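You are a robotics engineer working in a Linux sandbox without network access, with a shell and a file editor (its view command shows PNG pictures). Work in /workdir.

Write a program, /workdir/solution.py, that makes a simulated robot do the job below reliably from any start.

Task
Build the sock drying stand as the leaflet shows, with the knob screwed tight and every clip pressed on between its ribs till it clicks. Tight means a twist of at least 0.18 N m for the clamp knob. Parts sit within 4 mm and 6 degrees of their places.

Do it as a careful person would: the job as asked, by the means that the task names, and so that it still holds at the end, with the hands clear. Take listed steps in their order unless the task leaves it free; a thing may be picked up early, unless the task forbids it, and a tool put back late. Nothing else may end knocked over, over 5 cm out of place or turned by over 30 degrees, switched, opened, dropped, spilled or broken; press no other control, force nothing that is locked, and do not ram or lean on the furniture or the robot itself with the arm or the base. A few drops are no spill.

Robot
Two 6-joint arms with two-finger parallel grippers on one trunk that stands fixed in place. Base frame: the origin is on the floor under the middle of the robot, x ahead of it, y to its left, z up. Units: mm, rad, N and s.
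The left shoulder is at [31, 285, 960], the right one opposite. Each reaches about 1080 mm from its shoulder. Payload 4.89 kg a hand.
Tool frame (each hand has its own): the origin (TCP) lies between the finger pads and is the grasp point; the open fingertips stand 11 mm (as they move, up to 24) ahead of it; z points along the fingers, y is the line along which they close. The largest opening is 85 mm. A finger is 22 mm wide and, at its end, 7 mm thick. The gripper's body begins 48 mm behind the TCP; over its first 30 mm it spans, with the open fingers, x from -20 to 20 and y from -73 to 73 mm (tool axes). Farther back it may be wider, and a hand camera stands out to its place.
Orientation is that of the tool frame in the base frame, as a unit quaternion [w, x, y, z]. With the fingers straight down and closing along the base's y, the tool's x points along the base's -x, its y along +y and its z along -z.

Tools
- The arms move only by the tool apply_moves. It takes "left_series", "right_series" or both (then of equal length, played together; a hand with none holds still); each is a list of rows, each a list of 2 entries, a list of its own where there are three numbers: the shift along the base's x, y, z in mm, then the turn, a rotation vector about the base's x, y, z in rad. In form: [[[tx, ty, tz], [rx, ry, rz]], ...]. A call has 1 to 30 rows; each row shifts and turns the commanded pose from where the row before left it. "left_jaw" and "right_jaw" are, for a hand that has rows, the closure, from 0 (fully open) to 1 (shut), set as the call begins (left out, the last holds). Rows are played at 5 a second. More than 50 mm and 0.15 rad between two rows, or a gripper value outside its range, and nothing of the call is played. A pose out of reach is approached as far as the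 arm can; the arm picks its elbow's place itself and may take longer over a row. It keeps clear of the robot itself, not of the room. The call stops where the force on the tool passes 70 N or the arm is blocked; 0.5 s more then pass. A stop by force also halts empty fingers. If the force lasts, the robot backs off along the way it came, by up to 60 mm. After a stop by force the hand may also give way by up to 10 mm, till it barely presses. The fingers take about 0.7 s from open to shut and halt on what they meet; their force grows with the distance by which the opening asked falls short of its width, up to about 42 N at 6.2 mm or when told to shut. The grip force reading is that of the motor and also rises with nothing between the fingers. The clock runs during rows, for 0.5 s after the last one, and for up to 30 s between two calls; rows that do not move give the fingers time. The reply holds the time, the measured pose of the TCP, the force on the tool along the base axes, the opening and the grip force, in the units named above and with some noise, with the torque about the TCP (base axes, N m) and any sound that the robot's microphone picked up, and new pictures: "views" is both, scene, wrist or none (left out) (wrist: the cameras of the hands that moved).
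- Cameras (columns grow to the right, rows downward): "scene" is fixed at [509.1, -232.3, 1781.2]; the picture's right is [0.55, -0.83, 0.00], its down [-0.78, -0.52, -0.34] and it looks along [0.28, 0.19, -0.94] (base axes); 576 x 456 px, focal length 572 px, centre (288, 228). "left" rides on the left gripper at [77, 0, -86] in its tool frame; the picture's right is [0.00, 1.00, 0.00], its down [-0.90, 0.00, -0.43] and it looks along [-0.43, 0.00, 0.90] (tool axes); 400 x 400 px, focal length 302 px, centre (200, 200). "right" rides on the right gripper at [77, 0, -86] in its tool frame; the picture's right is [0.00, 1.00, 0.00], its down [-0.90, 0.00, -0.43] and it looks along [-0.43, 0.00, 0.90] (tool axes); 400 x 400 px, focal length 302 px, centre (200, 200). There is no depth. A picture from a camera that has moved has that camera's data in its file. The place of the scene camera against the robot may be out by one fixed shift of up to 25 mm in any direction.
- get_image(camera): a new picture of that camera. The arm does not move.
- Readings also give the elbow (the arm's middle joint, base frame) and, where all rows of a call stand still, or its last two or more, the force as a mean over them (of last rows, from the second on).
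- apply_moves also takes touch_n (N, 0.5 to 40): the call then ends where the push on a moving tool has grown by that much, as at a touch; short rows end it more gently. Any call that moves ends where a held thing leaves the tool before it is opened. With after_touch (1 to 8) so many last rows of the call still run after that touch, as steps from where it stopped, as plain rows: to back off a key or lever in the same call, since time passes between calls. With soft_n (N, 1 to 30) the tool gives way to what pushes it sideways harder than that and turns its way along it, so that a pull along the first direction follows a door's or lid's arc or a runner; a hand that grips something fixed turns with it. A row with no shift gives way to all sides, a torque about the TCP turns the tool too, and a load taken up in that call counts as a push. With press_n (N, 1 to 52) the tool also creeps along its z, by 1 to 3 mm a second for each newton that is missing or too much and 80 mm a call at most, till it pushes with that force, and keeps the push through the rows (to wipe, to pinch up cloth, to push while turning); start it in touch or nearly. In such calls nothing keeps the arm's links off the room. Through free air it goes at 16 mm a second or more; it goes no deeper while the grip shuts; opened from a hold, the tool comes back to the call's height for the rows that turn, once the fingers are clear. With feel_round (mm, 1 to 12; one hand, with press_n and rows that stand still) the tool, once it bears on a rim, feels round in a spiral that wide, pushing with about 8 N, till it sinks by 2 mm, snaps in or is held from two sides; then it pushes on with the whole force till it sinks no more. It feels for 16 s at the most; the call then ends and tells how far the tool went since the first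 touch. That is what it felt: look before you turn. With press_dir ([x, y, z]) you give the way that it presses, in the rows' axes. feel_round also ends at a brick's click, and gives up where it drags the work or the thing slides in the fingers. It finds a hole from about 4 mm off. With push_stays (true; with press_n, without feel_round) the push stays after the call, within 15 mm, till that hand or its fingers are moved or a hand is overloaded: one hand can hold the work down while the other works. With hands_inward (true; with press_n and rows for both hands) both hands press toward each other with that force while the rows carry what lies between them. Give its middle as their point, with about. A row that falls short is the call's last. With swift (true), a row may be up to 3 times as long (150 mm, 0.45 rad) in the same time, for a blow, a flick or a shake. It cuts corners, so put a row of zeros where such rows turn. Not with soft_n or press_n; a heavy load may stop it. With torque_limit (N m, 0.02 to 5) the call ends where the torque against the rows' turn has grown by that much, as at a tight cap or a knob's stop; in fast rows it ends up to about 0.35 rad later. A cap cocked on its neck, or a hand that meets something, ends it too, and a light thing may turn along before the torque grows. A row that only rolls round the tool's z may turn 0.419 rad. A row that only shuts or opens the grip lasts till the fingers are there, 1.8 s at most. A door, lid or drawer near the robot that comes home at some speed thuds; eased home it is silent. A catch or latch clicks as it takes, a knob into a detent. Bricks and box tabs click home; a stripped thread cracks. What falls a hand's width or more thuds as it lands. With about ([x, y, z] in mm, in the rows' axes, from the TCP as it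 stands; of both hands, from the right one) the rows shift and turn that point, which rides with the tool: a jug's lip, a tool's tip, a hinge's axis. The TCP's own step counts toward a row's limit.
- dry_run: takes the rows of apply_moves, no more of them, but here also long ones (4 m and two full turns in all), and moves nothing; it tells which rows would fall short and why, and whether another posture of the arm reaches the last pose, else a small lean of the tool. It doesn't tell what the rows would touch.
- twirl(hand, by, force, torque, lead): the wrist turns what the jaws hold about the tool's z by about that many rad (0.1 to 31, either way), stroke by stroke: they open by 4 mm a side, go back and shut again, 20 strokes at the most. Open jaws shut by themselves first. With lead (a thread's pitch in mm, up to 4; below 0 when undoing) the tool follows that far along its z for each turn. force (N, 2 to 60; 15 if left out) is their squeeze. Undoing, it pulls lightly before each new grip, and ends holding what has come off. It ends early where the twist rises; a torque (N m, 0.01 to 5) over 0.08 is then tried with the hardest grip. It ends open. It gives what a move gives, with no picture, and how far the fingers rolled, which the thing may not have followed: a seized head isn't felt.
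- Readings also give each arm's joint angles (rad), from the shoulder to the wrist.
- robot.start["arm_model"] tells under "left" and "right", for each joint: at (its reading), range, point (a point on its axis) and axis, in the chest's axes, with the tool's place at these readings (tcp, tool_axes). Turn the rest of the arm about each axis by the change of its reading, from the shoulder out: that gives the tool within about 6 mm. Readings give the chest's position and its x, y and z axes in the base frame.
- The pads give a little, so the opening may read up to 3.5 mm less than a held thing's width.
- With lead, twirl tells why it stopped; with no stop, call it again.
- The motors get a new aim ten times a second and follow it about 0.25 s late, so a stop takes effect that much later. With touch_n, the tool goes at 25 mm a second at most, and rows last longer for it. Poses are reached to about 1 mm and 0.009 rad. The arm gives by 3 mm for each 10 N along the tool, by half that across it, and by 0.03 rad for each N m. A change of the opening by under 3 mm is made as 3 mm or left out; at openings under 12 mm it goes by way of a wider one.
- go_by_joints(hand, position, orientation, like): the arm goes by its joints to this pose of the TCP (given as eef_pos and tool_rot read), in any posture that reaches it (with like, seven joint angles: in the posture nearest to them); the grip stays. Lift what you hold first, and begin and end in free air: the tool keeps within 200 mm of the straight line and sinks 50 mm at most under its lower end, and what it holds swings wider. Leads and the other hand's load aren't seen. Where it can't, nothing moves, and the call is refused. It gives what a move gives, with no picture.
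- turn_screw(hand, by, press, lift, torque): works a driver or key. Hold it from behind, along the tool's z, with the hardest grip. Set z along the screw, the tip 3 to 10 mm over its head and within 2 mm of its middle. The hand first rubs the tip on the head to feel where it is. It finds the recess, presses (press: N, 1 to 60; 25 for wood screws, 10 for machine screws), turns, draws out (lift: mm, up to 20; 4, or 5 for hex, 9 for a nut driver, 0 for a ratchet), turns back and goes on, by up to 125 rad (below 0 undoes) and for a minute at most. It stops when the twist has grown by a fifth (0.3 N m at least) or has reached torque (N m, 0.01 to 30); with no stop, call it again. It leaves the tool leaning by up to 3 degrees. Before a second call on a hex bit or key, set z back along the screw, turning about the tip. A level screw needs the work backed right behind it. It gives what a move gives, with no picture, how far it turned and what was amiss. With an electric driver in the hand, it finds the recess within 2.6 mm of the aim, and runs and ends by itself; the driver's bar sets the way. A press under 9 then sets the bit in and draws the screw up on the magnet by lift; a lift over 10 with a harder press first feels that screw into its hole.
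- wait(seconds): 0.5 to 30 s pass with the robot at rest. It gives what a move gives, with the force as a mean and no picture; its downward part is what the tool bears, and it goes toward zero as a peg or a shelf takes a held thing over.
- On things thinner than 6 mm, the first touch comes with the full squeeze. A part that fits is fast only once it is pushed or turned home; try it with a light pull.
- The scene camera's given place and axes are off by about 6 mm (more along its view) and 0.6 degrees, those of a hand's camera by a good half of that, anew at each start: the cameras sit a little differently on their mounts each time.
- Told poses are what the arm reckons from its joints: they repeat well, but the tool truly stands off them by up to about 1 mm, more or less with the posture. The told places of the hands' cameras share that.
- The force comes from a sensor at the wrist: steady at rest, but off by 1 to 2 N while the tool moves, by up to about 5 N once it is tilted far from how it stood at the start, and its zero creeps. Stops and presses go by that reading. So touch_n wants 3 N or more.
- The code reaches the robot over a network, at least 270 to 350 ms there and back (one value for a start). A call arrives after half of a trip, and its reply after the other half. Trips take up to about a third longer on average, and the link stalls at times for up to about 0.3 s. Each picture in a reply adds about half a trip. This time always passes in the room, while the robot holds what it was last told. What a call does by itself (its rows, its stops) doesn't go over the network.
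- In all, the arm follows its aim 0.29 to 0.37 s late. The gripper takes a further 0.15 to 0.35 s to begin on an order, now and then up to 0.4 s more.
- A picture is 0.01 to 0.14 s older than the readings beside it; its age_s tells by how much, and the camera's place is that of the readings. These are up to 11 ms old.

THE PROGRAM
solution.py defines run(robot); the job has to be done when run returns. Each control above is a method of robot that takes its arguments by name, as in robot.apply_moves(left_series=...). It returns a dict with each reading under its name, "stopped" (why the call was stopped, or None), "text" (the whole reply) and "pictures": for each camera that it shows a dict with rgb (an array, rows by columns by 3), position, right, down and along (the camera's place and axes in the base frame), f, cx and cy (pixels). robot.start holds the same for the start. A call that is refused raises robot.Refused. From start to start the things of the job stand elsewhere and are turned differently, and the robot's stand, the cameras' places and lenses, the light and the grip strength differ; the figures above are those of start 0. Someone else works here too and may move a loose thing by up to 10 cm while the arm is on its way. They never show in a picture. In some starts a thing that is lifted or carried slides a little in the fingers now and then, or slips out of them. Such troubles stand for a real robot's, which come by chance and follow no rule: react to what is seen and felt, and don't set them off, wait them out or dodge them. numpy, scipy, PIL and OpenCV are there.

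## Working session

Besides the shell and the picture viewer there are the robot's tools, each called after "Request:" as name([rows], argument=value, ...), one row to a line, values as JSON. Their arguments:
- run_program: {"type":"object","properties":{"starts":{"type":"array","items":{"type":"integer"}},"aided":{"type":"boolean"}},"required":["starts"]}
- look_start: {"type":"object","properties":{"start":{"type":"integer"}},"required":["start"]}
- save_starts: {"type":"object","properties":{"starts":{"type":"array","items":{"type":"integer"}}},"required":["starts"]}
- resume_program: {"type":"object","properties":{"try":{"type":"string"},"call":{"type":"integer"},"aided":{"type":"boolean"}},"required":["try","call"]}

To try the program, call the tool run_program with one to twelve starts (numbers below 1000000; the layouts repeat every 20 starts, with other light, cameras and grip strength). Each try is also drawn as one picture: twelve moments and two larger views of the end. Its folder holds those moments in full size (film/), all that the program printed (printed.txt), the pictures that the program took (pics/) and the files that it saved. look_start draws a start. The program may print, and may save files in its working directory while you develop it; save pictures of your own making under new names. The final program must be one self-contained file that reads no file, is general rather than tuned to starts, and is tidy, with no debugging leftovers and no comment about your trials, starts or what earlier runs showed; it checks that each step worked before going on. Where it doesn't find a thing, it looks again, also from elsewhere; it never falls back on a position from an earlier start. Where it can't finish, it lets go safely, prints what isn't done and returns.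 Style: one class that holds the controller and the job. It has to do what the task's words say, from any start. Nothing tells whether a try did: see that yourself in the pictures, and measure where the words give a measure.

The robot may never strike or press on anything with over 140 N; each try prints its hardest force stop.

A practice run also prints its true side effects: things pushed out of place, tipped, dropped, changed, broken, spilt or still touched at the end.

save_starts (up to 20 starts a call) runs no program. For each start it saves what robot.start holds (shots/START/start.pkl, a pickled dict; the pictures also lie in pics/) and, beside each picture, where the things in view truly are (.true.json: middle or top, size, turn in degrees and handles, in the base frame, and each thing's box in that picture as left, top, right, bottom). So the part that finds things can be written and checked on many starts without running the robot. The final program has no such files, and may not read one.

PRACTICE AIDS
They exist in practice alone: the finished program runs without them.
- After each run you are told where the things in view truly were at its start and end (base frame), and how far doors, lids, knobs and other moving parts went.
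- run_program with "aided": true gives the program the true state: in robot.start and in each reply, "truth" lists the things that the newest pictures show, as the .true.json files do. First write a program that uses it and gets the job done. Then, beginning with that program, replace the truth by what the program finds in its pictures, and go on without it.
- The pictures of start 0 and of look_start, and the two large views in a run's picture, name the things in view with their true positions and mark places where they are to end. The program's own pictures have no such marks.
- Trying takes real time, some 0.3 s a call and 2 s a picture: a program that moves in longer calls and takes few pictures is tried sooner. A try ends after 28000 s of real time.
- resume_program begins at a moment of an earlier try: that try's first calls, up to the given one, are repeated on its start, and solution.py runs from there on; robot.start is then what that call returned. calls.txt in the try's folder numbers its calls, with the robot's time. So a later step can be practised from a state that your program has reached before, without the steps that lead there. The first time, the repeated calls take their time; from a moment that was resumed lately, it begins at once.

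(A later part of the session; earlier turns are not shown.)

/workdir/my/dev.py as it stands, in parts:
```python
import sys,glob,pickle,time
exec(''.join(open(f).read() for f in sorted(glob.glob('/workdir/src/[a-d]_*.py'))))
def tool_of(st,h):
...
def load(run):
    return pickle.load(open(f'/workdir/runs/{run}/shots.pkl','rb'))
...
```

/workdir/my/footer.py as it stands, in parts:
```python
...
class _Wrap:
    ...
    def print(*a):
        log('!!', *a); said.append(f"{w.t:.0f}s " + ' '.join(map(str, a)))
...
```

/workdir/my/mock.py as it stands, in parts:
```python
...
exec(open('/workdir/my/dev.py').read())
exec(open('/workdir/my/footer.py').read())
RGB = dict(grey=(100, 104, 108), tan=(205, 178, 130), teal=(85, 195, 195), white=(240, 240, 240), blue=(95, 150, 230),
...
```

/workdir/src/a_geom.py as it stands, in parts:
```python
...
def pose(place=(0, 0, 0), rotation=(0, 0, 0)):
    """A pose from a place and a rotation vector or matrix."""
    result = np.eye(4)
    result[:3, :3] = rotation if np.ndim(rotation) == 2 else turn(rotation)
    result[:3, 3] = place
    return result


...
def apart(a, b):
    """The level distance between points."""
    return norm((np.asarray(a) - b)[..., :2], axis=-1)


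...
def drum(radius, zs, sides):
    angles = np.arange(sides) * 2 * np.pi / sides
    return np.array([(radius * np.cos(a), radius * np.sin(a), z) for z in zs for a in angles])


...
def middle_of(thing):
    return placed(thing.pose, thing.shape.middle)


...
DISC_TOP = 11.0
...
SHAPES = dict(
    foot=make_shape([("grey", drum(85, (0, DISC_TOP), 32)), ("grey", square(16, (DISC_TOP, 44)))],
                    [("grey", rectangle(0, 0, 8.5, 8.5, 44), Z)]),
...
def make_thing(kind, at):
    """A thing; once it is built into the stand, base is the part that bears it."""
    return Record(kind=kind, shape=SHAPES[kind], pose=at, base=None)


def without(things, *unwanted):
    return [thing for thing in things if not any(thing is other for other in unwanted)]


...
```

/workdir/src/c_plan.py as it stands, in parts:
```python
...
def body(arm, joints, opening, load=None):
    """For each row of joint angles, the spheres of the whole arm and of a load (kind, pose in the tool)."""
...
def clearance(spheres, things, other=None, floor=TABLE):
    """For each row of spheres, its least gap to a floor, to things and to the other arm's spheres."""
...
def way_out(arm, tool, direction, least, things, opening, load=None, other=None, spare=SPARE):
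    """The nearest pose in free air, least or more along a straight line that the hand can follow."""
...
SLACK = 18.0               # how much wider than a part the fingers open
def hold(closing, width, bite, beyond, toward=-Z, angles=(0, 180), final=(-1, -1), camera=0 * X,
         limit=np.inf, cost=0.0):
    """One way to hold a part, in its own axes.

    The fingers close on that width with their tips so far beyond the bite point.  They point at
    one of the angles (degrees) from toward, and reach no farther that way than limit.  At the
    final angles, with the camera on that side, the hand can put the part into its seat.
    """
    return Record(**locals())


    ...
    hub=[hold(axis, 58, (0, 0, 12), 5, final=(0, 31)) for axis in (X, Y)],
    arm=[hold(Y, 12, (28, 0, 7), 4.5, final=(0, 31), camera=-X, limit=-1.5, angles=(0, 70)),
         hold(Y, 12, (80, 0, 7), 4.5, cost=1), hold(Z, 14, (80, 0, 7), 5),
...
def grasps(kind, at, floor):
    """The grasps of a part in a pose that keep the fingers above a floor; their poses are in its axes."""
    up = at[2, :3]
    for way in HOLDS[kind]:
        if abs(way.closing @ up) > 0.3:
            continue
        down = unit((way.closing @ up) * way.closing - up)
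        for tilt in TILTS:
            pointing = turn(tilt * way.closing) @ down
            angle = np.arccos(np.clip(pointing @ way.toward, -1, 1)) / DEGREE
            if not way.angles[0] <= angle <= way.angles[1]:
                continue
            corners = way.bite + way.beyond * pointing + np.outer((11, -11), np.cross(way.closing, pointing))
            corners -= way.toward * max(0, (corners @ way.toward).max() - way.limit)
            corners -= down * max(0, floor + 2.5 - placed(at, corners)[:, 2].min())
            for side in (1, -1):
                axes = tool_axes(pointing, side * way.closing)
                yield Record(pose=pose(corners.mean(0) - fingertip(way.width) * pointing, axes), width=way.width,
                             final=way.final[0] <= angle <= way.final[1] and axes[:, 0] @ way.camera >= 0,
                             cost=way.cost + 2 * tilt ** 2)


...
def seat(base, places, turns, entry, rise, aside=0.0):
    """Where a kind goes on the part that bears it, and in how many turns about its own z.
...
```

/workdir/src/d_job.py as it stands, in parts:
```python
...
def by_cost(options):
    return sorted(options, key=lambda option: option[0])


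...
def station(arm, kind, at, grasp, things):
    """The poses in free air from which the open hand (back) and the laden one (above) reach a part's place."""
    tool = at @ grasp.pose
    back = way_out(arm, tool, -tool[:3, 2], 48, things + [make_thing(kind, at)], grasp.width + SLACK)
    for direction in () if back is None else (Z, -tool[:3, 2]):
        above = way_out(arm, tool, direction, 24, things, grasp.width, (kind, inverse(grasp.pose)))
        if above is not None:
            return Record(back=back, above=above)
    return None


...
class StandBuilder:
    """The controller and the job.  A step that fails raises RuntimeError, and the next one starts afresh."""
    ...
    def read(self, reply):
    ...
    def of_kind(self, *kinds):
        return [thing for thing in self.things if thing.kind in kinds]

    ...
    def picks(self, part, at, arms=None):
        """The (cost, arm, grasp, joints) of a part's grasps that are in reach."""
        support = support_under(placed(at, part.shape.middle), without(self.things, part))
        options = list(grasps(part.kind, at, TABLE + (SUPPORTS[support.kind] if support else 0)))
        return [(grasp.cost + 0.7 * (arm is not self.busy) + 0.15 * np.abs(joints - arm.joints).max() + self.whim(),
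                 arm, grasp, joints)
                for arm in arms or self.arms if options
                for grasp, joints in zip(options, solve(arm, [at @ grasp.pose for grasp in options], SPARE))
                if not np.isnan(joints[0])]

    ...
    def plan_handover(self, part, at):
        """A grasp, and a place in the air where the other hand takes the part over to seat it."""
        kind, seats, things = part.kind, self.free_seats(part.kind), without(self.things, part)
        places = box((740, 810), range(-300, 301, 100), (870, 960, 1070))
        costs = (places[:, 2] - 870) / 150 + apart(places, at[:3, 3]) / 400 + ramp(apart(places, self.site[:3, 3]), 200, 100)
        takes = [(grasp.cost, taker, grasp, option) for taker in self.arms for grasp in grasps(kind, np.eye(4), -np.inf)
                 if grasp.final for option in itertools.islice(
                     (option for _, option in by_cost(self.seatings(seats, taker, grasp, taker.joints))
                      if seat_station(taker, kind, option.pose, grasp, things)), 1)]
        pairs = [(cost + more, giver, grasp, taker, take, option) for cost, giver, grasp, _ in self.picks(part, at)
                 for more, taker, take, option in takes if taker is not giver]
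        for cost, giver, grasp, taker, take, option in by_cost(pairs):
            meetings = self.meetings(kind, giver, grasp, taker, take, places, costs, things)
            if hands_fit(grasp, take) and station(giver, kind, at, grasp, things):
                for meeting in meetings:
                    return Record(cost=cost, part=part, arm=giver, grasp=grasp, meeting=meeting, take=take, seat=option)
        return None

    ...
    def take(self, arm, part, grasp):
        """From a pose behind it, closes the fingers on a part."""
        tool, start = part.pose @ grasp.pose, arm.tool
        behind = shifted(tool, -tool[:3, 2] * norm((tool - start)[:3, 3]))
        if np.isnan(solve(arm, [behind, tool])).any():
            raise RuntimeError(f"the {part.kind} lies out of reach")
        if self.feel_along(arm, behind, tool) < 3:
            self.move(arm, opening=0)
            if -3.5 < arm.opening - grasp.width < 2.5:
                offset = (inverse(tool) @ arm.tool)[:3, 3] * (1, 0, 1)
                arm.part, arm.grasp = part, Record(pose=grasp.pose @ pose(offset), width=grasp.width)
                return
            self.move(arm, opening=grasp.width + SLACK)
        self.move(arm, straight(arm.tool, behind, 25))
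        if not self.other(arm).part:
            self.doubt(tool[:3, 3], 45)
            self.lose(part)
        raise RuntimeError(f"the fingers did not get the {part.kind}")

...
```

```bash
cd /workdir && python3 - <<'EOF'
import re
def sub(f,a,b,n=1):
    s=open(f).read(); assert s.count(a)>=1,(f,a); assert n==0 or s.count(a)==n,(s.count(a),a); open(f,'w').write(s.replace(a,b))
A,B,C,D=['src/'+x for x in('a_geom.py','b_vision.py','c_plan.py','d_job.py')]
sub(A,'drum(85, (0, DISC_TOP), 32)','drum(85, (0, DISC_TOP), 64)')
sub(C,'limit=np.inf, cost=0.0):','limit=np.inf, leans=(0,), cost=0.0):')
sub(C,"""    final angles, with the camera on that side, the hand can put the part into its seat.
""","""    final angles, with the camera on that side, the hand can put the part into its seat.  For a
    longer reach the hand may lean about the part's x, which then follows as the fingers close.
""")
sub(C,'limit=-1.5, angles=(0, 70)),','limit=-1.5, angles=(0, 70),\n              leans=(0, 0.2, -0.2, 0.4, -0.4)),')
sub(C,"""            for side in (1, -1):
                axes""","""            for side, lean in itertools.product((1, -1), way.leans):
                axes""")
sub(C,"cost=way.cost + 2 * tilt ** 2)","lean=pose(way.bite, lean * X) @ pose(np.negative(way.bite)),\n                             cost=way.cost + 2 * tilt ** 2 + 20 * abs(lean))")
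sub(D,"""    tool = at @ grasp.pose
    back = way_out(arm, tool, -tool[:3, 2], 48, things + [make_thing(kind, at)], grasp.width + SLACK)
    for direction""","""    tool = at @ grasp.lean @ grasp.pose
    back = way_out(arm, tool, -tool[:3, 2], 48, things + [make_thing(kind, at)], grasp.width + SLACK)
    for direction""")
sub(D,"[at @ grasp.pose for grasp in options]","[at @ grasp.lean @ grasp.pose for grasp in options]")
sub(D,"tool, start = part.pose @ grasp.pose, arm.tool","tool, start = part.pose @ grasp.lean @ grasp.pose, arm.tool")
sub(D,"Record(pose=grasp.pose @ pose(offset), width=grasp.width)","Record(pose=grasp.pose @ pose(offset), lean=np.eye(4), width=grasp.width)")
sub(D,"""                 if grasp.final for option""","""                 if grasp.final and grasp.cost < 3 for option""")
EOF
cat > my/sub.py <<'EOF'
def sub(f,a,b,n=1):
    s=open(f).read(); assert s.count(a)>=1,(f,a); assert n==0 or s.count(a)==n,(s.count(a),a); open(f,'w').write(s.replace(a,b))
A,B,C,D=['/workdir/src/'+x for x in('a_geom.py','b_vision.py','c_plan.py','d_job.py')]
F,M='/workdir/my/footer.py','/workdir/my/mock.py'
EOF
export OPENBLAS_NUM_THREADS=1; (python3 my/mock.py 0 1 2 3 4 5 > tmp/o1 2>&1 & python3 my/mock.py 6 7 9 12 14 17 > tmp/o2 2>&1; wait); cat tmp/o1 tmp/o2 | grep -v setbacks
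```

```text
== 0: built 4/15 screw 0 sim 559s wall 31s 214s feel; 230s feel; 247s feel 
      130s there is no free way for the hand. 151s there is no free way for the hand. 248s the arm does not go into its seat. 259s the arm is not where it was. 265s the arm is not where it was. 272s the arm is not where it was. 323s the arm is not where it was. 329s the arm is not where it was. 341s the arm is not where it was. 353s the arm is not where it was. 367s the arm is not where it was. 380s the arm is not where it was. 387s the arm is not where it was. 393s the arm is not where it was. 399s the arm is not where it was. 409s the arm is not where it was. 420s the arm is not where it was. 433s
== 1: built 5/15 screw 0 sim 355s wall 26s  
      102s there is no free way for the hand. 123s there is no free way for the hand. 144s there is no free way for the hand. 271s no hand can get at the arm. 281s no hand can get at the arm. 285s no hand can get at the arm. 287s no hand can get at the arm. 291s no hand can get at the arm. 294s no hand can get at the arm. 296s no hand can get at the arm. 298s no hand can get at the arm. 302s no hand can get at the arm. 304s no hand can get at the arm. 307s no hand can get at the arm. 313s no hand can get at the arm. 315s no hand can get at the arm. 317s no hand can get at the arm. 320s no hand can g
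== 2: built 7/15 screw 38 sim 612s wall 17s  
      380s the fingers did not get the knob. 410s torque. 417s torque. 424s torque. 432s torque. 439s torque. 446s torque. 453s torque. 460s torque. 467s torque. 474s torque. 481s torque. 489s torque. 496s torque. 503s torque. 510s torque. 517s torque. 524s torque. 532s torque. 539s torque. 546s torque. 553s torque. 560s torque. 567s torque. 574s torque. 581s torque. 589s torque. 596s torque. 603s torque. 610s torque. 612s torque.
== 3: built 7/15 screw 38 sim 567s wall 16s  
      334s the fingers did not get the knob. 365s torque. 372s torque. 379s torque. 386s torque. 394s torque. 401s torque. 408s torque. 415s torque. 422s torque. 429s torque. 437s torque. 444s torque. 451s torque. 458s torque. 465s torque. 472s torque. 479s torque. 487s torque. 494s torque. 501s torque. 508s torque. 515s torque. 522s torque. 529s torque. 537s torque. 544s torque. 551s torque. 558s torque. 565s torque. 567s torque.
== 4: built 5/15 screw 0 sim 348s wall 28s  
      135s there is no free way for the hand. 264s no hand can get at the arm. 272s no hand can get at the arm. 275s no hand can get at the arm. 277s no hand can get at the arm. 279s no hand can get at the arm. 282s no hand can get at the arm. 284s no hand can get at the arm. 287s no hand can get at the arm. 292s no hand can get at the arm. 294s no hand can get at the arm. 297s no hand can get at the arm. 301s no hand can get at the arm. 303s no hand can get at the arm. 305s no hand can get at the arm. 307s no hand can get at the arm. 311s no hand can get at the arm. 313s no hand can get at the arm.
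== 5: built 7/15 screw 38 sim 625s wall 18s  
      107s there is no free way for the hand. 130s there is no free way for the hand. 407s the fingers did not get the knob. 437s torque. 445s torque. 452s torque. 459s torque. 466s torque. 473s torque. 480s torque. 488s torque. 495s torque. 502s torque. 509s torque. 516s torque. 523s torque. 530s torque. 537s torque. 545s torque. 552s torque. 559s torque. 566s torque. 573s torque. 580s torque. 587s torque. 594s torque. 602s torque. 609s torque. 616s torque. 623s torque. 625s torque.
== 6: built 7/15 screw 38 sim 606s wall 19s  
      122s there is no free way for the hand. 144s there is no free way for the hand. 388s the fingers did not get the knob. 418s torque. 426s torque. 433s torque. 440s torque. 447s torque. 454s torque. 462s torque. 469s torque. 476s torque. 483s torque. 491s torque. 498s torque. 505s torque. 512s torque. 519s torque. 526s torque. 533s torque. 540s torque. 548s torque. 555s torque. 562s torque. 569s torque. 576s torque. 583s torque. 590s torque. 597s torque. 605s torque. 606s torque.
== 7: built 7/15 screw 38 sim 573s wall 17s  
      108s there is no free way for the hand. 347s the fingers did not get the knob. 378s torque. 385s torque. 392s torque. 399s torque. 406s torque. 413s torque. 421s torque. 428s torque. 435s torque. 442s torque. 450s torque. 457s torque. 464s torque. 471s torque. 478s torque. 485s torque. 493s torque. 500s torque. 507s torque. 514s torque. 521s torque. 528s torque. 535s torque. 542s torque. 550s torque. 557s torque. 564s torque. 571s torque. 573s torque.
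== 9: built 7/15 screw 38 sim 695s wall 21s 108s HIT hand-table; 115s HIT hand-blue 
      115s force hand-blue. 470s the fingers did not get the knob. 500s torque. 508s torque. 515s torque. 522s torque. 529s torque. 536s torque. 543s torque. 551s torque. 558s torque. 565s torque. 572s torque. 579s torque. 586s torque. 593s torque. 600s torque. 608s torque. 615s torque. 622s torque. 629s torque. 636s torque. 643s torque. 650s torque. 658s torque. 665s torque. 672s torque. 679s torque. 686s torque. 693s torque. 695s torque.
== 12: built 5/15 screw 0 sim 406s wall 34s  
      221s there is no free way for the hand. 301s no hand can get at the arm. 310s no hand can get at the arm. 313s no hand can get at the arm. 315s no hand can get at the arm. 317s no hand can get at the arm. 326s no hand can get at the arm. 329s no hand can get at the arm. 331s no hand can get at the arm. 333s no hand can get at the arm. 335s no hand can get at the arm. 337s no hand can get at the arm. 341s no hand can get at the arm. 348s no hand can get at the arm. 351s no hand can get at the arm. 354s no hand can get at the arm. 356s no hand can get at the arm. 362s no hand can get at the arm.
== 14: built 7/15 screw 38 sim 621s wall 18s  
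      388s the fingers did not get the knob. 419s torque. 426s torque. 433s torque. 440s torque. 448s torque. 455s torque. 462s torque. 469s torque. 476s torque. 483s torque. 490s torque. 498s torque. 505s torque. 512s torque. 519s torque. 526s torque. 533s torque. 540s torque. 547s torque. 555s torque. 562s torque. 569s torque. 576s torque. 583s torque. 590s torque. 597s torque. 605s torque. 612s torque. 619s torque. 621s torque.
== 17: built 0/15 screw 0 sim 2180s wall 77s  
      
```

```bash
cd /workdir && grep -A22 '^tighten' tmp/m2_0/log.txt | head -40 | cut -c1-200; echo; grep -v '^    #' tmp/m17_0/log.txt | head -24 | cut -c1-220; echo; grep -B8 -A3 'no free way' tmp/m1_0/log.txt | head -40| cut -c1-220; echo;  grep -v '^    #' tmp/m0_0/log.txt | sed -n 28,80p | cut -c1-220
```

```text
tighten 
    #105 t317.4 cpu0.2 r n17 {'right_jaw': 0.38} p[715.0, -0.1, 1050.7] F[0, 0, 0] Tz0.0 o52.5 g0  
    #106 t320.2 cpu0.0 r n10 {'touch_n': 4.5} p[714.9, -0.1, 1005.8] F[0, 0, 0] Tz0.0 o52.5 g0  
    #107 t322.0 cpu0.0 r n1 {'right_jaw': 1.0} p[714.9, -0.1, 1005.8] F[0, 0, 0] Tz0.0 o34.0 g0  
    #108 t325.9 cpu0.0 r n15 {'torque_limit': 0.26} p[714.9, -0.1, 1004.6] F[0, 0, 0] Tz0.0 o34.0 g0  
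    #109 t327.4 cpu0.0 r n1 {'right_jaw': 0.38} p[714.9, -0.1, 1004.6] F[0, 0, 0] Tz0.0 o52.5 g0  
    #110 t331.6 cpu0.0 r n17 {} p[715.0, -0.0, 1004.7] F[0, 0, 0] Tz0.0 o52.5 g0  
    #111 t333.4 cpu0.0 r n1 {'right_jaw': 1.0} p[715.0, -0.0, 1004.7] F[0, 0, 0] Tz0.0 o34.0 g0  
    #112 t337.2 cpu0.0 r n15 {'torque_limit': 0.26} p[714.9, -0.1, 1003.5] F[0, 0, 0] Tz0.0 o34.0 g0  
    #113 t338.7 cpu0.0 r n1 {'right_jaw': 0.38} p[714.9, -0.1, 1003.5] F[0, 0, 0] Tz0.0 o52.5 g0  
    #114 t342.8 cpu0.0 r n16 {} p[715.0, -0.1, 1003.6] F[0, 0, 0] Tz0.0 o52.5 g0  
    #115 t344.6 cpu0.0 r n1 {'right_jaw': 1.0} p[715.0, -0.1, 1003.6] F[0, 0, 0] Tz0.0 o34.0 g0  
    #116 t348.4 cpu0.0 r n15 {'torque_limit': 0.26} p[714.9, -0.1, 1002.4] F[0, 0, 0] Tz0.0 o34.0 g0  
    #117 t349.9 cpu0.0 r n1 {'right_jaw': 0.38} p[714.9, -0.1, 1002.4] F[0, 0, 0] Tz0.0 o52.5 g0  
    #118 t354.2 cpu0.0 r n17 {} p[714.9, -0.0, 1002.4] F[0, 0, 0] Tz0.0 o52.5 g0  
    #119 t356.0 cpu0.0 r n1 {'right_jaw': 1.0} p[714.9, -0.0, 1002.4] F[0, 0, 0] Tz0.0 o34.0 g0  
    #120 t359.8 cpu0.0 r n15 {'torque_limit': 0.26} p[715.0, -0.1, 1001.3] F[0, 0, 0] Tz0.0 o34.0 g0  
    #121 t361.3 cpu0.0 r n1 {'right_jaw': 0.38} p[715.0, -0.1, 1001.3] F[0, 0, 0] Tz0.0 o52.5 g0  
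    #122 t365.4 cpu0.0 r n16 {} p[714.9, -0.1, 1001.3] F[0, 0, 0] Tz0.0 o52.5 g0  
    #123 t367.1 cpu0.0 r n1 {'right_jaw': 1.0} p[714.9, -0.1, 1001.3] F[0, 0, 0] Tz0.0 o38.5 g0  
    #124 t371.0 cpu0.0 r n15 {'torque_limit': 0.26} p[715.0, -0.1, 1000.2] F[0, 0, 0] Tz0.0 o38.5 g0  
    #125 t372.5 cpu0.0 r n1 {'right_jaw': 0.38} p[715.0, -0.1, 1000.2] F[0, 0, 0] Tz0.0 o52.5 g0  
    #126 t376.7 cpu0.0 r n17 {} p[714.9, -0.0, 1000.2] F[0, 0, 0] Tz0.0 o52.5 g0  
--
tighten 
    #130 t383.9 cpu0.0 r n1 {'right_jaw': 0.38} p[714.9, -0.1, 1050.7] F[0, 0, 0] Tz0.0 o52.5 g0  
    #131 t386.8 cpu0.0 r n10 {'touch_n': 4.5} p[715.0, -0.1, 1005.8] F[0, 0, 0] Tz0.0 o52.5 g0  
    #132 t388.5 cpu0.0 r n1 {'right_jaw': 1.0} p[715.0, -0.1, 1005.8] F[0, 0, 0] Tz0.0 o34.0 g0  
    #133 t392.4 cpu0.0 r n15 {'torque_limit': 0.26} p[714.9, -0.1, 1004.6] F[0, 0, 0] Tz0.0 o34.0 g0  
    #134 t393.9 cpu0.0 r n1 {'right_jaw': 0.38} p[714.9, -0.1, 1004.6] F[0, 0, 0] Tz0.0 o52.5 g0  
    #135 t398.1 cpu0.0 r n17 {} p[714.9, -0.0, 1004.7] F[0, 0, 0] Tz0.0 o52.5 g0  
    #136 t399.9 cpu0.0 r n1 {'right_jaw': 1.0} p[714.9, -0.0, 1004.7] F[0, 0, 0] Tz0.0 o34.0 g0  
    #137 t403.2 cpu0.0 r n15 {'torque_limit': 0.26} p[715.0, -0.1, 1003.5] F[0, 0, 0] Tz0.3 o34.0 g0 torque 
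    #138 t404.7 cpu0.0 r n1 {'right_jaw': 0.38} p[715.0, -0.1, 1003.5] F[0, 0, 0] Tz0.0 o52.5 g0  
    #139 t408.1 cpu0.0 r n13 {} p[714.9, -0.1, 1003.6] F[0, 0, 0] Tz0.0 o52.5 g0  
    #140 t409.9 cpu0.0 r n1 {'right_jaw': 1.0} p[714.9, -0.1, 1003.6] F[0, 0, 0] Tz0.3 o34.0 g0 torque 
!! Setback: torque.
    #141 t410.8 cpu0.0 r n14 {'touch_n': 4.5} p[714.9, -0.1, 1004.5] F[0, 0, 0] Tz0.3 o34.0 g0 torque 
tighten 
    #142 t412.5 cpu0.0 r n2 {'right_jaw': 0.38} p[715.0, -0.1, 1050.7] F[0, 0, 0] Tz0.0 o52.5 g0  

survey 
search 
  restore foot@[880.0, 171.0, 740.0] -> None err[-0.1, 0.0, 0.0] yaw19/20 tilt0/0
carry_out plan(hub@[719.0, 124.0, 740.0] up[0.0, -0.0, 1.0] left w58 dir[-0.0, 0.0, -1.0] cost0.7 SETDOWN@[713.1, 238.5, 740.0] hd90.0 up[0.0, 0.0, 1.0])
  refit hub@[719.0, 124.0, 740.0] -> fit(n300 s1.00 w1.00) err[-0.0, 0.0, 0.0] yaw92/2 tilt0/0
take left hub@[719.0, 124.0, 740.0] .
set_down left [713.1, 238.5, 740.0] hd90.0 up[0.0, 0.0, 1.0] [719.0, 124.1, 838.3] hd-178.2 up[0.0, 0.0, -1.0]
  see_held hub@[713.0, 239.0, 812.0] -> True err[-0.2, 0.1, 0.1] yaw90/0 tilt0/0
  refit hub@[713.0, 238.0, 740.0] -> fit(n301 s1.00 w1.00) err[-0.2, 0.1, 0.3] yaw90/0 tilt0/0
carry_out plan(knob@[761.0, -116.0, 740.0] up[0.0, -0.0, 1.0] left w34.5 dir[0.0, -0.0, -1.0] cost2.6 SETDOWN@[818.1, 298.5, 740.0] hd0.0 up[0.0, 0.0, 1.0])
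  refit knob@[761.0, -116.0, 740.0] -> fit(n87 s0.99 w0.95) err[-0.0, 0.0, 0.0] yaw-6/-6 tilt0/0
take left knob@[761.0, -116.0, 740.0] .
set_down left [818.1, 298.5, 740.0] hd0.0 up[0.0, 0.0, 1.0] [760.7, -116.3, 842.2] hd-8.1 up[-0.0, -0.0, -1.0]
  see_held knob@[818.0, 298.0, 812.0] -> True err[-0.3, -0.0, 0.2] yaw-0/0 tilt0/0
  refit knob@[818.0, 299.0, 740.0] -> fit(n88 s0.98 w0.92) err[-0.3, 0.0, 0.4] yaw-0/0 tilt0/0
carry_out plan(blue@[817.0, -52.0, 740.0] up[0.0, 0.0, 1.0] right w21 dir[-0.0, -0.0, -1.0] cost3.0 SETDOWN@[893.1, -241.5, 740.0] hd90.0 up[0.0, 0.0, 1.0])
  refit blue@[817.0, -52.0, 740.0] -> fit(n142 s1.00 w0.99) err[0.2, 0.2, 0.0] yaw92/92 tilt0/0
take right blue@[817.0, -52.0, 740.0] .
set_down right [893.1, -241.5, 740.0] hd90.0 up[0.0, 0.0, 1.0] [816.8, -52.0, 873.3] hd-86.8 up[0.0, 0.0, -1.0]
  see_held blue@[893.0, -242.0, 812.0] -> True err[0.1, 0.2, -0.1] yaw90/90 tilt0/0
  refit blue@[893.0, -242.0, 740.0] -> fit(n142 s0.99 w0.97) err[0.1, 0.1, 0.1] yaw90/90 tilt0/0
carry_out plan(blue@[743.0, -216.0, 748.0] up[-1.0, 0.0, -0.0] right w21 dir[0.18, -0.47, -0.87] cost5.5 SETDOWN@[698.1, 328.5, 740.0] hd30.0 up[0.0, 0.0, 1.0])
  refit blue@[743.0, -216.0, 748.0] -> fit(n179 s0.98 w0.97) err[0.1, 0.2, 0.0] yaw141/4 tilt90/90
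take right blue@[743.0, -216.0, 748.0] .

  shows_seated hub@[715.0, -45.0, 930.0] -> True err[-0.2, -0.1, 0.0] yaw77/77 tilt0/0
carry_out plan(arm@[852.0, 380.0, 764.0] up[-0.0, -0.0, 1.0] left w12 dir[-0.0, 0.0, -1.0] cost1.5 seat@[710.0, -65.0, 954.0])
    #32 t96.7 cpu0.1 l n15 {'views': 'wrist', 'left_jaw': 0.65} p[849.3, 351.7, 839.1] F[0, 0, 0] Tz0.0 o30.0 g0  
  refit arm@[851.0, 380.0, 764.0] -> fit(n152 s1.00 w1.00) err[-0.2, 0.1, 0.0] yaw-95/-95 tilt0/0
take left arm@[851.0, 380.0, 764.0] .
    #33 t100.1 cpu0.0 l n12 {'touch_n': 4.5} p[849.1, 352.1, 791.1] F[0, 0, 0] Tz0.0 o30.0 g0  
    #34 t101.7 cpu0.0 l n1 {'left_jaw': 1.0} p[849.1, 352.1, 791.1] F[0, 0, 0] Tz0.0 o11.5 g0  
seat_part left . [849.3, 351.8, 863.1] hd85.4 up[0.0, -0.0, -1.0]
!! Setback: there is no free way for the hand.
    #35 t105.8 cpu0.1 l n16 {'touch_n': 4.5} p[849.1, 352.1, 863.1] F[0, 0, 0] Tz0.0 o11.5 g0  
put_away left
set_down left [639.7, 431.2, 760.1] hd-60.0 up[-0.15, 0.0, 0.99]
--
  refit arm@[640.0, 431.0, 760.0] -> fit(n159 s1.00 w1.00) err[-0.3, 0.2, 0.3] yaw-60/-60 tilt9/9
carry_out plan(arm@[640.0, 431.0, 760.0] up[-0.2, -0.0, 1.0] left w12 dir[-0.13, 0.22, -0.97] cost2.1 seat@[710.0, -65.0, 954.0])
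    #40 t117.7 cpu0.1 l n3 {'views': 'wrist', 'left_jaw': 0.65} p[664.3, 388.4, 840.2] F[0, 0, 0] Tz0.0 o30.0 g0  
  refit arm@[640.0, 431.0, 760.0] -> fit(n160 s1.00 w1.00) err[-0.2, 0.1, 0.3] yaw-60/-60 tilt9/9
take left arm@[640.0, 431.0, 760.0] .
    #41 t121.5 cpu0.0 l n14 {'touch_n': 4.5} p[656.7, 401.7, 782.3] F[0, 0, 0] Tz0.0 o30.0 g0  
    #42 t123.1 cpu0.0 l n1 {'left_jaw': 1.0} p[656.7, 401.7, 782.3] F[0, 0, 0] Tz0.0 o11.5 g0  
seat_part left . [656.6, 401.9, 854.3] hd-60.0 up[0.26, -0.0, -0.97]
!! Setback: there is no free way for the hand.
    #43 t127.2 cpu0.1 l n16 {'touch_n': 4.5} p[656.7, 401.7, 854.3] F[0, 0, 0] Tz0.0 o11.5 g0  
put_away left
set_down left [639.7, 431.2, 760.1] hd-60.0 up[-0.15, 0.0, 0.99]
--
  refit arm@[640.0, 431.0, 760.0] -> fit(n160 s1.00 w1.00) err[-0.3, 0.2, 0.5] yaw-60/-60 tilt9/9
carry_out plan(arm@[640.0, 431.0, 760.0] up[-0.2, 0.0, 1.0] left w12 dir[-0.13, 0.22, -0.97] cost2.0 seat@[710.0, -65.0, 954.0])
    #48 t138.5 cpu0.1 l n3 {'views': 'wrist', 'left_jaw': 0.65} p[664.4, 388.5, 840.3] F[0, 0, 0] Tz0.0 o30.0 g0  
  refit arm@[640.0, 431.0, 760.0] -> fit(n160 s1.00 w1.00) err[-0.3, 0.1, 0.5] yaw-60/-60 tilt9/9
take left arm@[640.0, 431.0, 760.0] .
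    #49 t142.5 cpu0.0 l n15 {'touch_n': 4.5} p[656.6, 401.8, 782.2] F[0, 0, 0] Tz0.0 o30.0 g0  
    #50 t144.1 cpu0.0 l n1 {'left_jaw': 1.0} p[656.6, 401.8, 782.2] F[0, 0, 0] Tz0.0 o11.5 g0  
seat_part left . [656.6, 401.9, 854.3] hd-60.0 up[0.26, 0.0, -0.97]
!! Setback: there is no free way for the hand.
    #51 t148.2 cpu0.1 l n16 {'touch_n': 4.5} p[656.6, 401.8, 854.2] F[0, 0, 0] Tz0.0 o11.5 g0  
put_away left
set_down left [639.7, 431.2, 760.1] hd-60.0 up[-0.15, 0.0, 0.99]

  refit pole@[727.0, -60.0, 752.0] -> fit(n78 s0.99 w0.99) err[0.1, -0.2, 0.0] yaw-14/-14 tilt0/0
  push_home hub@[727.0, -60.0, 931.0] -> True err[-5.3, -28.1, -69.8] yaw76/-14 tilt0/0
  refit pole@[727.0, -60.0, 752.0] -> fit(n320 s1.00 w1.00) err[0.1, -0.1, 0.0] yaw-14/-14 tilt0/0
  refit hub@[727.0, -60.0, 930.0] -> fit(n293 s1.00 w1.00) err[0.1, -0.2, 0.0] yaw76/-14 tilt0/0
  shows_seated hub@[727.0, -60.0, 930.0] -> True err[0.1, -0.2, 0.0] yaw76/-14 tilt0/0
carry_out plan(arm@[803.0, 388.0, 764.0] up[-0.0, -0.0, 1.0] left w12 dir[-0.0, 0.0, -1.0] cost2.1 seat@[722.0, -80.0, 954.0])
  refit arm@[803.0, 388.0, 764.0] -> fit(n163 s1.00 w1.00) err[-0.1, -0.3, 0.0] yaw-94/-94 tilt0/0
take left arm@[803.0, 388.0, 764.0] .
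seat_part left . [801.6, 360.0, 863.1] hd86.3 up[0.0, -0.0, -1.0]
!! Setback: there is no free way for the hand.
put_away left
set_down left [736.8, 272.7, 760.1] hd-90.0 up[-0.15, 0.0, 0.99]
  see_held arm@[737.0, 273.0, 832.0] -> True err[-0.1, -0.3, 0.1] yaw-90/-90 tilt9/9
  refit arm@[737.0, 273.0, 760.0] -> fit(n157 s1.00 w1.00) err[-0.1, -0.0, 0.3] yaw-90/-90 tilt9/9
carry_out plan(arm@[737.0, 273.0, 760.0] up[-0.2, 0.0, 1.0] left w12 dir[0.0, 0.0, -1.0] cost2.1 seat@[722.0, -80.0, 954.0])
  refit arm@[737.0, 273.0, 760.0] -> fit(n162 s1.00 w1.00) err[-0.1, -0.1, 0.3] yaw-90/-90 tilt9/9
take left arm@[737.0, 273.0, 760.0] .
seat_part left . [736.8, 244.1, 855.5] hd90.0 up[0.0, 0.0, -1.0]
!! Setback: there is no free way for the hand.
put_away left
set_down left [736.8, 272.7, 760.1] hd-90.0 up[-0.15, 0.0, 0.99]
  see_held arm@[737.0, 273.0, 832.0] -> True err[-0.1, -0.2, 0.2] yaw-90/-90 tilt9/9
  refit arm@[737.0, 273.0, 760.0] -> fit(n160 s1.00 w1.00) err[-0.1, -0.2, 0.2] yaw-90/-90 tilt9/9
carry_out plan(arm@[737.0, 273.0, 760.0] up[-0.2, -0.0, 1.0] left w12 dir[0.0, -0.26, -0.97] cost2.0 seat@[722.0, -80.0, 954.0])
  refit arm@[737.0, 273.0, 760.0] -> fit(n131 s1.00 w1.00) err[-0.1, -0.1, 0.2] yaw-90/-90 tilt9/9
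take left arm@[737.0, 273.0, 760.0] .
seat_part left . [736.8, 248.7, 857.2] hd-90.0 up[-0.26, -0.0, -0.97]
  see_held arm@[720.0, -87.0, 1004.0] -> True err[-0.2, -0.1, 0.3] yaw-104/-104 tilt0/0
  refit pole@[727.0, -61.0, 752.0] -> fit(n310 s1.00 w1.00) err[-0.2, -0.5, 0.0] yaw-14/-14 tilt0/0
  refit hub@[727.0, -60.0, 930.0] -> fit(n313 s1.00 w1.00) err[-0.2, -0.4, 0.0] yaw76/-14 tilt1/0
  push_home arm@[722.0, -79.0, 954.0] -> True err[1.9, 8.0, -49.6] yaw-104/-104 tilt0/0
  refit pole@[727.0, -60.0, 752.0] -> fit(n463 s1.00 w0.99) err[-0.2, -0.1, 0.0] yaw-14/-14 tilt0/0
  refit hub@[727.0, -60.0, 930.0] -> fit(n443 s1.00 w1.00) err[-0.2, -0.2, 0.0] yaw76/-14 tilt0/0
  refit arm@[722.0, -79.0, 954.0] -> fit(n125 s1.00 w1.00) err[-0.2, -0.2, 0.2] yaw-104/-104 tilt0/0
  shows_seated arm@[722.0, -79.0, 954.0] -> True err[-0.2, -0.2, 0.2] yaw-104/-104 tilt0/0
carry_out plan(arm@[988.0, 297.0, 760.0] up[-0.2, 0.0, 1.0] left w12 dir[-0.0, 0.0, -1.0] cost5.5 seat@[732.0, -41.0, 954.0])
  refit arm@[988.0, 298.0, 760.0] -> fit(n155 s0.99 w0.99) err[0.2, 0.3, -0.0] yaw81/81 tilt9/9
take left arm@[988.0, 298.0, 760.0] .
seat_part left . [988.8, 326.2, 855.1] hd-99.3 up[0.0, -0.2, -0.98]
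  see_held arm@[734.0, -35.0, 1010.0] -> True err[1.8, -2.4, 3.2] yaw76/76 tilt2/11
  refit pole@[727.0, -60.0, 752.0] -> fit(n350 s1.00 w1.00) err[0.1, 0.3, 0.0] yaw-14/-14 tilt0/0
  refit hub@[727.0, -60.0, 930.0] -> fit(n350 s1.00 w1.00) err[0.2, 0.3, 0.0] yaw76/-14 tilt0/0
  refit arm@[722.0, -79.0, 954.0] -> fit(n31 s1.00 w1.00) err[0.2, 0.2, 0.2] yaw-104/-104 tilt0/0
    ** mock: feel
  push_home arm@[732.0, -40.0, 980.0] -> False err[0.2, -7.6, -24.1] yaw76/76 tilt0/11
  see_held arm@[734.0, -33.0, 1004.0] -> True err[1.5, -3.2, 3.1] yaw76/76 tilt0/12
  refit pole@[727.0, -59.0, 752.0] -> fit(n324 s1.00 w0.99) err[0.1, 0.4, 0.0] yaw-14/-14 tilt0/0
  refit hub@[727.0, -60.0, 930.0] -> fit(n324 s1.00 w0.99) err[0.2, 0.3, 0.0] yaw76/-14 tilt0/0
  refit arm@[722.0, -79.0, 954.0] -> fit(n28 s1.00 w1.00) err[0.3, 0.2, 0.0] yaw-104/-104 tilt0/0
    ** mock: feel
  push_home arm@[732.0, -39.0, 980.0] -> False err[-0.1, -9.1, -20.8] yaw76/76 tilt0/12
  see_held arm@[734.0, -33.0, 1004.0] -> True err[1.4, -3.8, 3.1] yaw76/76 tilt0/12
  refit pole@[727.0, -59.0, 752.0] -> fit(n322 s1.00 w1.00) err[0.1, 0.5, 0.0] yaw-14/-14 tilt0/0
```

```bash
cd /workdir && for l in 1 4 12; do grep -A20 ^END tmp/m${l}_0/log.txt | grep -E 'arm.*False|leaflet|batten|END'; done; grep '^carry_out' tmp/m17_0/log.txt | head -12 | cut -c1-220; tail -19 tmp/m17_0/log.txt; grep -B6 -A3 'HIT' tmp/m9_0/log.txt | cut -c1-220
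```

```text
END 354.6635294117653 site [715.0, -45.0, 740.0] hd77.0 up[0.0, 0.0, 1.0]
   leaflet [1050.6, -41.4, 740.0] hd2.0 up[0.0, 0.0, 1.0] False
   batten [874.2, 318.4, 740.0] hd85.7 up[0.0, -0.0, 1.0] False
END 348.3076470588209 site [715.0, -45.0, 740.0] hd-13.0 up[0.0, 0.0, 1.0]
   leaflet [1021.5, 14.0, 740.0] hd0.0 up[0.0, 0.0, 1.0] False
   batten [846.5, 420.9, 740.0] hd88.1 up[-0.0, -0.0, 1.0] False
END 405.68176470588566 site [715.0, -45.0, 740.0] hd77.0 up[0.0, 0.0, 1.0]
   leaflet [1077.6, 60.6, 740.0] hd8.0 up[0.0, 0.0, 1.0] False
   batten [870.4, 382.3, 740.0] hd90.2 up[0.0, -0.0, 1.0] False
carry_out plan(hub@[719.0, 124.0, 740.0] up[0.0, -0.0, 1.0] left w58 dir[-0.0, 0.0, -1.0] cost0.7 SETDOWN@[713.1, 238.5, 740.0] hd90.0 up[0.0, 0.0, 1.0])
carry_out plan(knob@[761.0, -116.0, 740.0] up[0.0, -0.0, 1.0] left w34.5 dir[0.0, -0.0, -1.0] cost2.6 SETDOWN@[818.1, 298.5, 740.0] hd0.0 up[0.0, 0.0, 1.0])
carry_out plan(blue@[817.0, -52.0, 740.0] up[0.0, 0.0, 1.0] right w21 dir[-0.0, -0.0, -1.0] cost3.0 SETDOWN@[893.1, -241.5, 740.0] hd90.0 up[0.0, 0.0, 1.0])
carry_out plan(blue@[743.0, -216.0, 748.0] up[-1.0, 0.0, -0.0] right w21 dir[0.18, -0.47, -0.87] cost5.5 SETDOWN@[698.1, 328.5, 740.0] hd30.0 up[0.0, 0.0, 1.0])
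carry_out plan(blue@[714.0, -34.0, 740.0] up[-0.0, -0.0, 1.0] left w21 dir[0.0, 0.0, -1.0] cost3.6 SETDOWN@[728.1, 403.5, 740.0] hd120.0 up[0.0, 0.0, 1.0])
carry_out plan(yellow@[905.0, -132.0, 748.0] up[-1.0, 0.0, -0.0] right w53 dir[0.01, 0.26, -0.97] cost10.9 SETDOWN@[911.6, -166.5, 748.0] hd0.0 up[-1.0, 0.0, 0.0])
carry_out plan(yellow@[912.0, -167.0, 748.0] up[-1.0, 0.0, -0.0] right w53 dir[-0.0, 0.26, -0.97] cost9.9 SETDOWN@[911.6, -166.5, 748.0] hd0.0 up[-1.0, 0.0, 0.0])
carry_out plan(yellow@[912.0, -166.0, 748.0] up[-1.0, 0.0, -0.0] right w53 dir[-0.0, 0.26, -0.97] cost9.9 SETDOWN@[911.6, -166.5, 748.0] hd0.0 up[-1.0, 0.0, 0.0])
carry_out plan(yellow@[912.0, -167.0, 748.0] up[-1.0, -0.0, -0.0] right w53 dir[0.0, 0.26, -0.97] cost9.9 SETDOWN@[911.6, -166.5, 748.0] hd0.0 up[-1.0, 0.0, 0.0])
carry_out plan(yellow@[912.0, -166.0, 748.0] up[-1.0, -0.0, -0.0] right w53 dir[0.0, 0.26, -0.97] cost9.9 SETDOWN@[911.6, -166.5, 748.0] hd0.0 up[-1.0, 0.0, 0.0])
carry_out plan(yellow@[912.0, -166.0, 748.0] up[-1.0, -0.0, -0.0] right w53 dir[0.0, 0.26, -0.97] cost9.9 SETDOWN@[911.6, -166.5, 748.0] hd0.0 up[-1.0, 0.0, 0.0])
carry_out plan(yellow@[912.0, -166.0, 748.0] up[-1.0, 0.0, -0.0] right w53 dir[-0.0, 0.26, -0.97] cost9.9 SETDOWN@[911.6, -166.5, 748.0] hd0.0 up[-1.0, 0.0, 0.0])
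END 2179.9852941171457 site [715.0, -45.0, 740.0] hd-13.0 up[0.0, 0.0, 1.0]
   leaflet [1025.8, 115.8, 740.0] hd3.0 up[0.0, 0.0, 1.0] False
   batten [827.3, 522.4, 740.0] hd127.5 up[-0.0, -0.0, 1.0] False
   hub [713.1, 238.5, 740.0] hd90.0 up[-0.0, -0.0, 1.0] False
   pole [658.4, 376.6, 753.0] hd95.6 up[-1.0, -0.0, -0.0] False
   knob [818.2, 298.5, 740.0] hd-0.5 up[0.0, 0.0, 1.0] False
   arm [806.9, 585.7, 764.0] hd-52.6 up[-0.0, -0.0, 1.0] False
   arm [882.5, 378.5, 746.0] hd-162.8 up[0.0, 1.0, 0.0] False
   arm [842.6, 613.1, 764.0] hd-52.6 up[-0.0, -0.0, 1.0] False
   arm [736.4, 531.0, 764.0] hd-52.5 up[0.0, 0.0, 1.0] False
   blue [893.1, -241.6, 740.0] hd89.9 up[0.0, 0.0, 1.0] False
   blue [781.8, -256.4, 740.0] hd109.1 up[-0.0, 0.0, 1.0] False
   blue [698.0, 328.4, 740.0] hd30.1 up[-0.0, 0.0, 1.0] False
   blue [727.9, 404.0, 740.0] hd120.0 up[-0.0, -0.0, 1.0] False
   yellow [880.7, -28.1, 740.0] hd69.0 up[-0.0, 0.0, 1.0] False
   yellow [911.6, -166.5, 748.0] hd0.1 up[-1.0, 0.0, 0.0] False
   yellow [955.9, -24.9, 740.0] hd74.0 up[-0.0, -0.0, 1.0] False
   yellow [1020.8, -144.7, 740.0] hd114.4 up[0.0, -0.0, 1.0] False
   foot [880.0, 170.9, 740.0] hd18.7 up[0.0, -0.0, 1.0] False
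take right blue@[817.0, -217.0, 748.0] .
    #32 t96.8 cpu0.0 r n17 {'touch_n': 4.5} p[829.2, -160.9, 769.1] F[0, 0, 0] Tz0.0 o39.0 g0  
    #33 t98.4 cpu0.0 r n1 {'right_jaw': 1.0} p[829.2, -160.9, 769.1] F[0, 0, 0] Tz0.0 o20.5 g0  
set_down right [833.8, -233.4, 740.0] hd90.0 up[0.0, 0.0, 1.0] [829.2, -160.6, 841.1] hd77.6 up[0.5, 0.0, -0.87]
    #34 t104.1 cpu0.1 r n24 {'views': 'wrist'} p[833.8, -254.5, 869.7] F[0, 0, 0] Tz0.0 o20.5 g0  
  see_held blue@[834.0, -234.0, 812.0] -> True err[-0.1, -0.1, -0.2] yaw90/90 tilt0/0
    ** mock: HIT hand-table
    #35 t108.5 cpu0.0 r n18 {'touch_n': 4.5} p[833.9, -254.4, 796.5] F[0, 0, 0] Tz0.0 o20.5 g0 force hand-table 
    #36 t110.0 cpu0.0 r n1 {'right_jaw': 0.54} p[833.9, -254.4, 796.5] F[0, 0, 0] Tz0.0 o39.0 g0  
    #37 t112.0 cpu0.0 r n6 {'views': 'wrist'} p[833.9, -306.4, 826.4] F[0, 0, 0] Tz0.0 o39.0 g0  
  refit blue@[834.0, -235.0, 740.0] -> fit(n165 s0.90 w0.59) err[-0.1, -1.5, 1.0] yaw90/90 tilt0/0
slide_foot 
    ** mock: HIT hand-blue
    #38 t115.0 cpu0.2 r n22 {'views': 'wrist', 'right_jaw': 0.41} p[824.1, -163.6, 801.6] F[0, 0, 0] Tz0.0 o50.0 g0 force hand-blue 
!! Setback: force hand-blue.
    #39 t118.6 cpu0.0 r n13 {'touch_n': 4.5} p[829.5, -193.1, 853.6] F[0, 0, 0] Tz0.0 o50.0 g0  
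```

```bash
cd /workdir && cat > tmp/t10.py <<'EOF'
exec(open('/workdir/my/dev.py').read())
LAY=pickle.load(open('/workdir/my/layouts.pkl','rb'))
class R: pass
for l in (0,1,4,12,14):
    r=R(); r.start=pickle.load(open(f'/workdir/shots/{l}/start.pkl','rb'))
    J=StandBuilder(r); J.things=[make_thing(k,a) for k,a in LAY[l]]
    for p in J.of_kind('arm'):
        d=apart(middle_of(p),J.arms[0].base)
        if d<900: continue
        pk=J.picks(p,p.pose)
        print(l,middle_of(p).round(),round(d),'x',p.pose[:3,0].round(2),'z',p.pose[:3,2].round(2),'picks',len(pk))
        for c,a,g,j in by_cost(pk)[:8]:
            tool=p.pose@g.lean@g.pose; th=without(J.things,p)
            sp=body(a,j,g.width+SLACK)
            print('   ',round(c,1),a.name,g.width,tool[:3,2].round(2),j.round(2),bool(station(a,'arm',p.pose,g,th)),'floor',clearance(sp,[]).round(1),[(t.kind,clearance(sp,[t],None,0).round()) for t in J.things if clearance(sp,[t],None,0)<8])
EOF
python3 tmp/t10.py
```

```text
0 [998. 358. 749.] 940 x [ 0.16  0.98 -0.15] z [0.02 0.15 0.99] picks 25
    4.9 left 12 [ 0.19 -0.03 -0.98] [-0.05  1.22  0.62  2.03  1.53  1.39] True floor [16.] [('batten', array([3.])), ('arm', array([7.]))]
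    5.0 left 12 [ 0.19 -0.03 -0.98] [-0.05  1.22  0.62  2.03  1.53 -1.75] True floor [16.] [('batten', array([3.])), ('arm', array([7.]))]
    5.0 left 12 [ 0.15 -0.28 -0.95] [-0.13  1.25  0.57  1.94  1.26  1.31] True floor [13.8] [('batten', array([3.])), ('arm', array([7.]))]
    5.0 left 12 [ 0.22  0.23 -0.95] [0.02 1.24 0.6  2.07 1.81 1.46] True floor [16.6] [('batten', array([3.])), ('arm', array([7.]))]
    5.1 left 12 [ 0.22  0.23 -0.95] [ 0.02  1.24  0.6   2.07  1.81 -1.68] True floor [16.6] [('batten', array([3.])), ('arm', array([7.]))]
    5.1 left 12 [ 0.15 -0.28 -0.95] [-0.13  1.25  0.57  1.94  1.26 -1.84] True floor [13.8] [('batten', array([3.])), ('arm', array([7.]))]
    5.4 left 12 [ 0.23  0.47 -0.85] [0.09 1.31 0.52 2.05 2.08 1.53] True floor [16.8] [('batten', array([3.])), ('arm', array([7.]))]
    5.5 left 12 [ 0.1  -0.52 -0.85] [-0.2   1.32  0.45  1.77  1.01  1.19] True floor [14.5] [('batten', array([3.])), ('arm', array([7.]))]
0 [1079.  210.  746.] 1040 x [0.18 0.98 0.  ] z [ 0.98 -0.18 -0.  ] picks 1
    5.1 left 8 [ 0.7  -0.12 -0.71] [ 0.12  1.38  0.64  2.81  1.53 -0.04] True floor [4.6] [('arm', array([3.]))]
1 [1103.  393.  746.] 1044 x [-0.43 -0.9  -0.  ] z [-0.9   0.43 -0.  ] picks 0
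4 [1108.  348.  746.] 1051 x [-0.17 -0.99 -0.  ] z [-0.99  0.17 -0.  ] picks 0
12 [996. 455. 746.] 937 x [ 0. -1. -0.] z [-1. -0.  0.] picks 1
    6.1 left 8 [ 0.71  0.   -0.71] [-0.3   1.17  1.11  3.05  1.36 -0.21] False floor [4.6] [('arm', array([-1.]))]
14 [966. 238. 746.] 924 x [-0.74 -0.67 -0.  ] z [-0.67  0.74 -0.  ] picks 12
    0.9 left 14 [ 0. -0. -1.] [0.06 1.3  0.43 1.73 1.57 0.8 ] False floor [3.6] [('arm', array([6.]))]
    1.0 left 14 [ 0.19  0.17 -0.97] [0.12 1.18 0.75 2.1  1.77 0.84] True floor [4.4] [('arm', array([6.]))]
    1.1 left 14 [ 0. -0. -1.] [ 0.06  1.3   0.43  1.73  1.57 -2.34] False floor [3.6] [('arm', array([6.]))]
    1.2 left 14 [ 0.19  0.17 -0.97] [ 0.12  1.18  0.75  2.1   1.77 -2.3 ] True floor [4.4] [('arm', array([6.]))]
    1.4 left 14 [ 0.37  0.34 -0.87] [0.17 1.15 0.92 2.41 1.98 0.84] True floor [4.9] [('arm', array([7.]))]
    1.6 left 14 [ 0.37  0.34 -0.87] [ 0.17  1.15  0.92  2.41  1.98 -2.3 ] True floor [4.9] [('arm', array([7.]))]
    2.1 left 14 [ 0.52  0.48 -0.71] [0.23 1.19 0.99 2.7  2.19 0.8 ] True floor [5.] [('arm', array([2.])), ('arm', array([6.]))]
    2.3 left 14 [ 0.52  0.48 -0.71] [ 0.23  1.19  0.99  2.7   2.19 -2.34] True floor [5.] [('arm', array([6.]))]
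14 [1099.  282.  746.] 1048 x [-1.    0.05  0.  ] z [ 0.05  1.   -0.  ] picks 3
    1.5 left 14 [ 0.5  -0.03 -0.87] [-0.01  1.43  0.37  2.33  1.54 -0.06] True floor [4.9] [('arm', array([7.]))]
    2.1 left 14 [ 0.71 -0.04 -0.71] [-0.02  1.36  0.69  2.83  1.52 -0.05] True floor [5.] [('arm', array([6.]))]
    3.1 left 14 [ 0.86 -0.05 -0.5 ] [-0.02  1.42  0.76  3.22  1.5  -0.04] False floor [-31.7] [('batten', array([-17.])), ('arm', array([6.]))]
```

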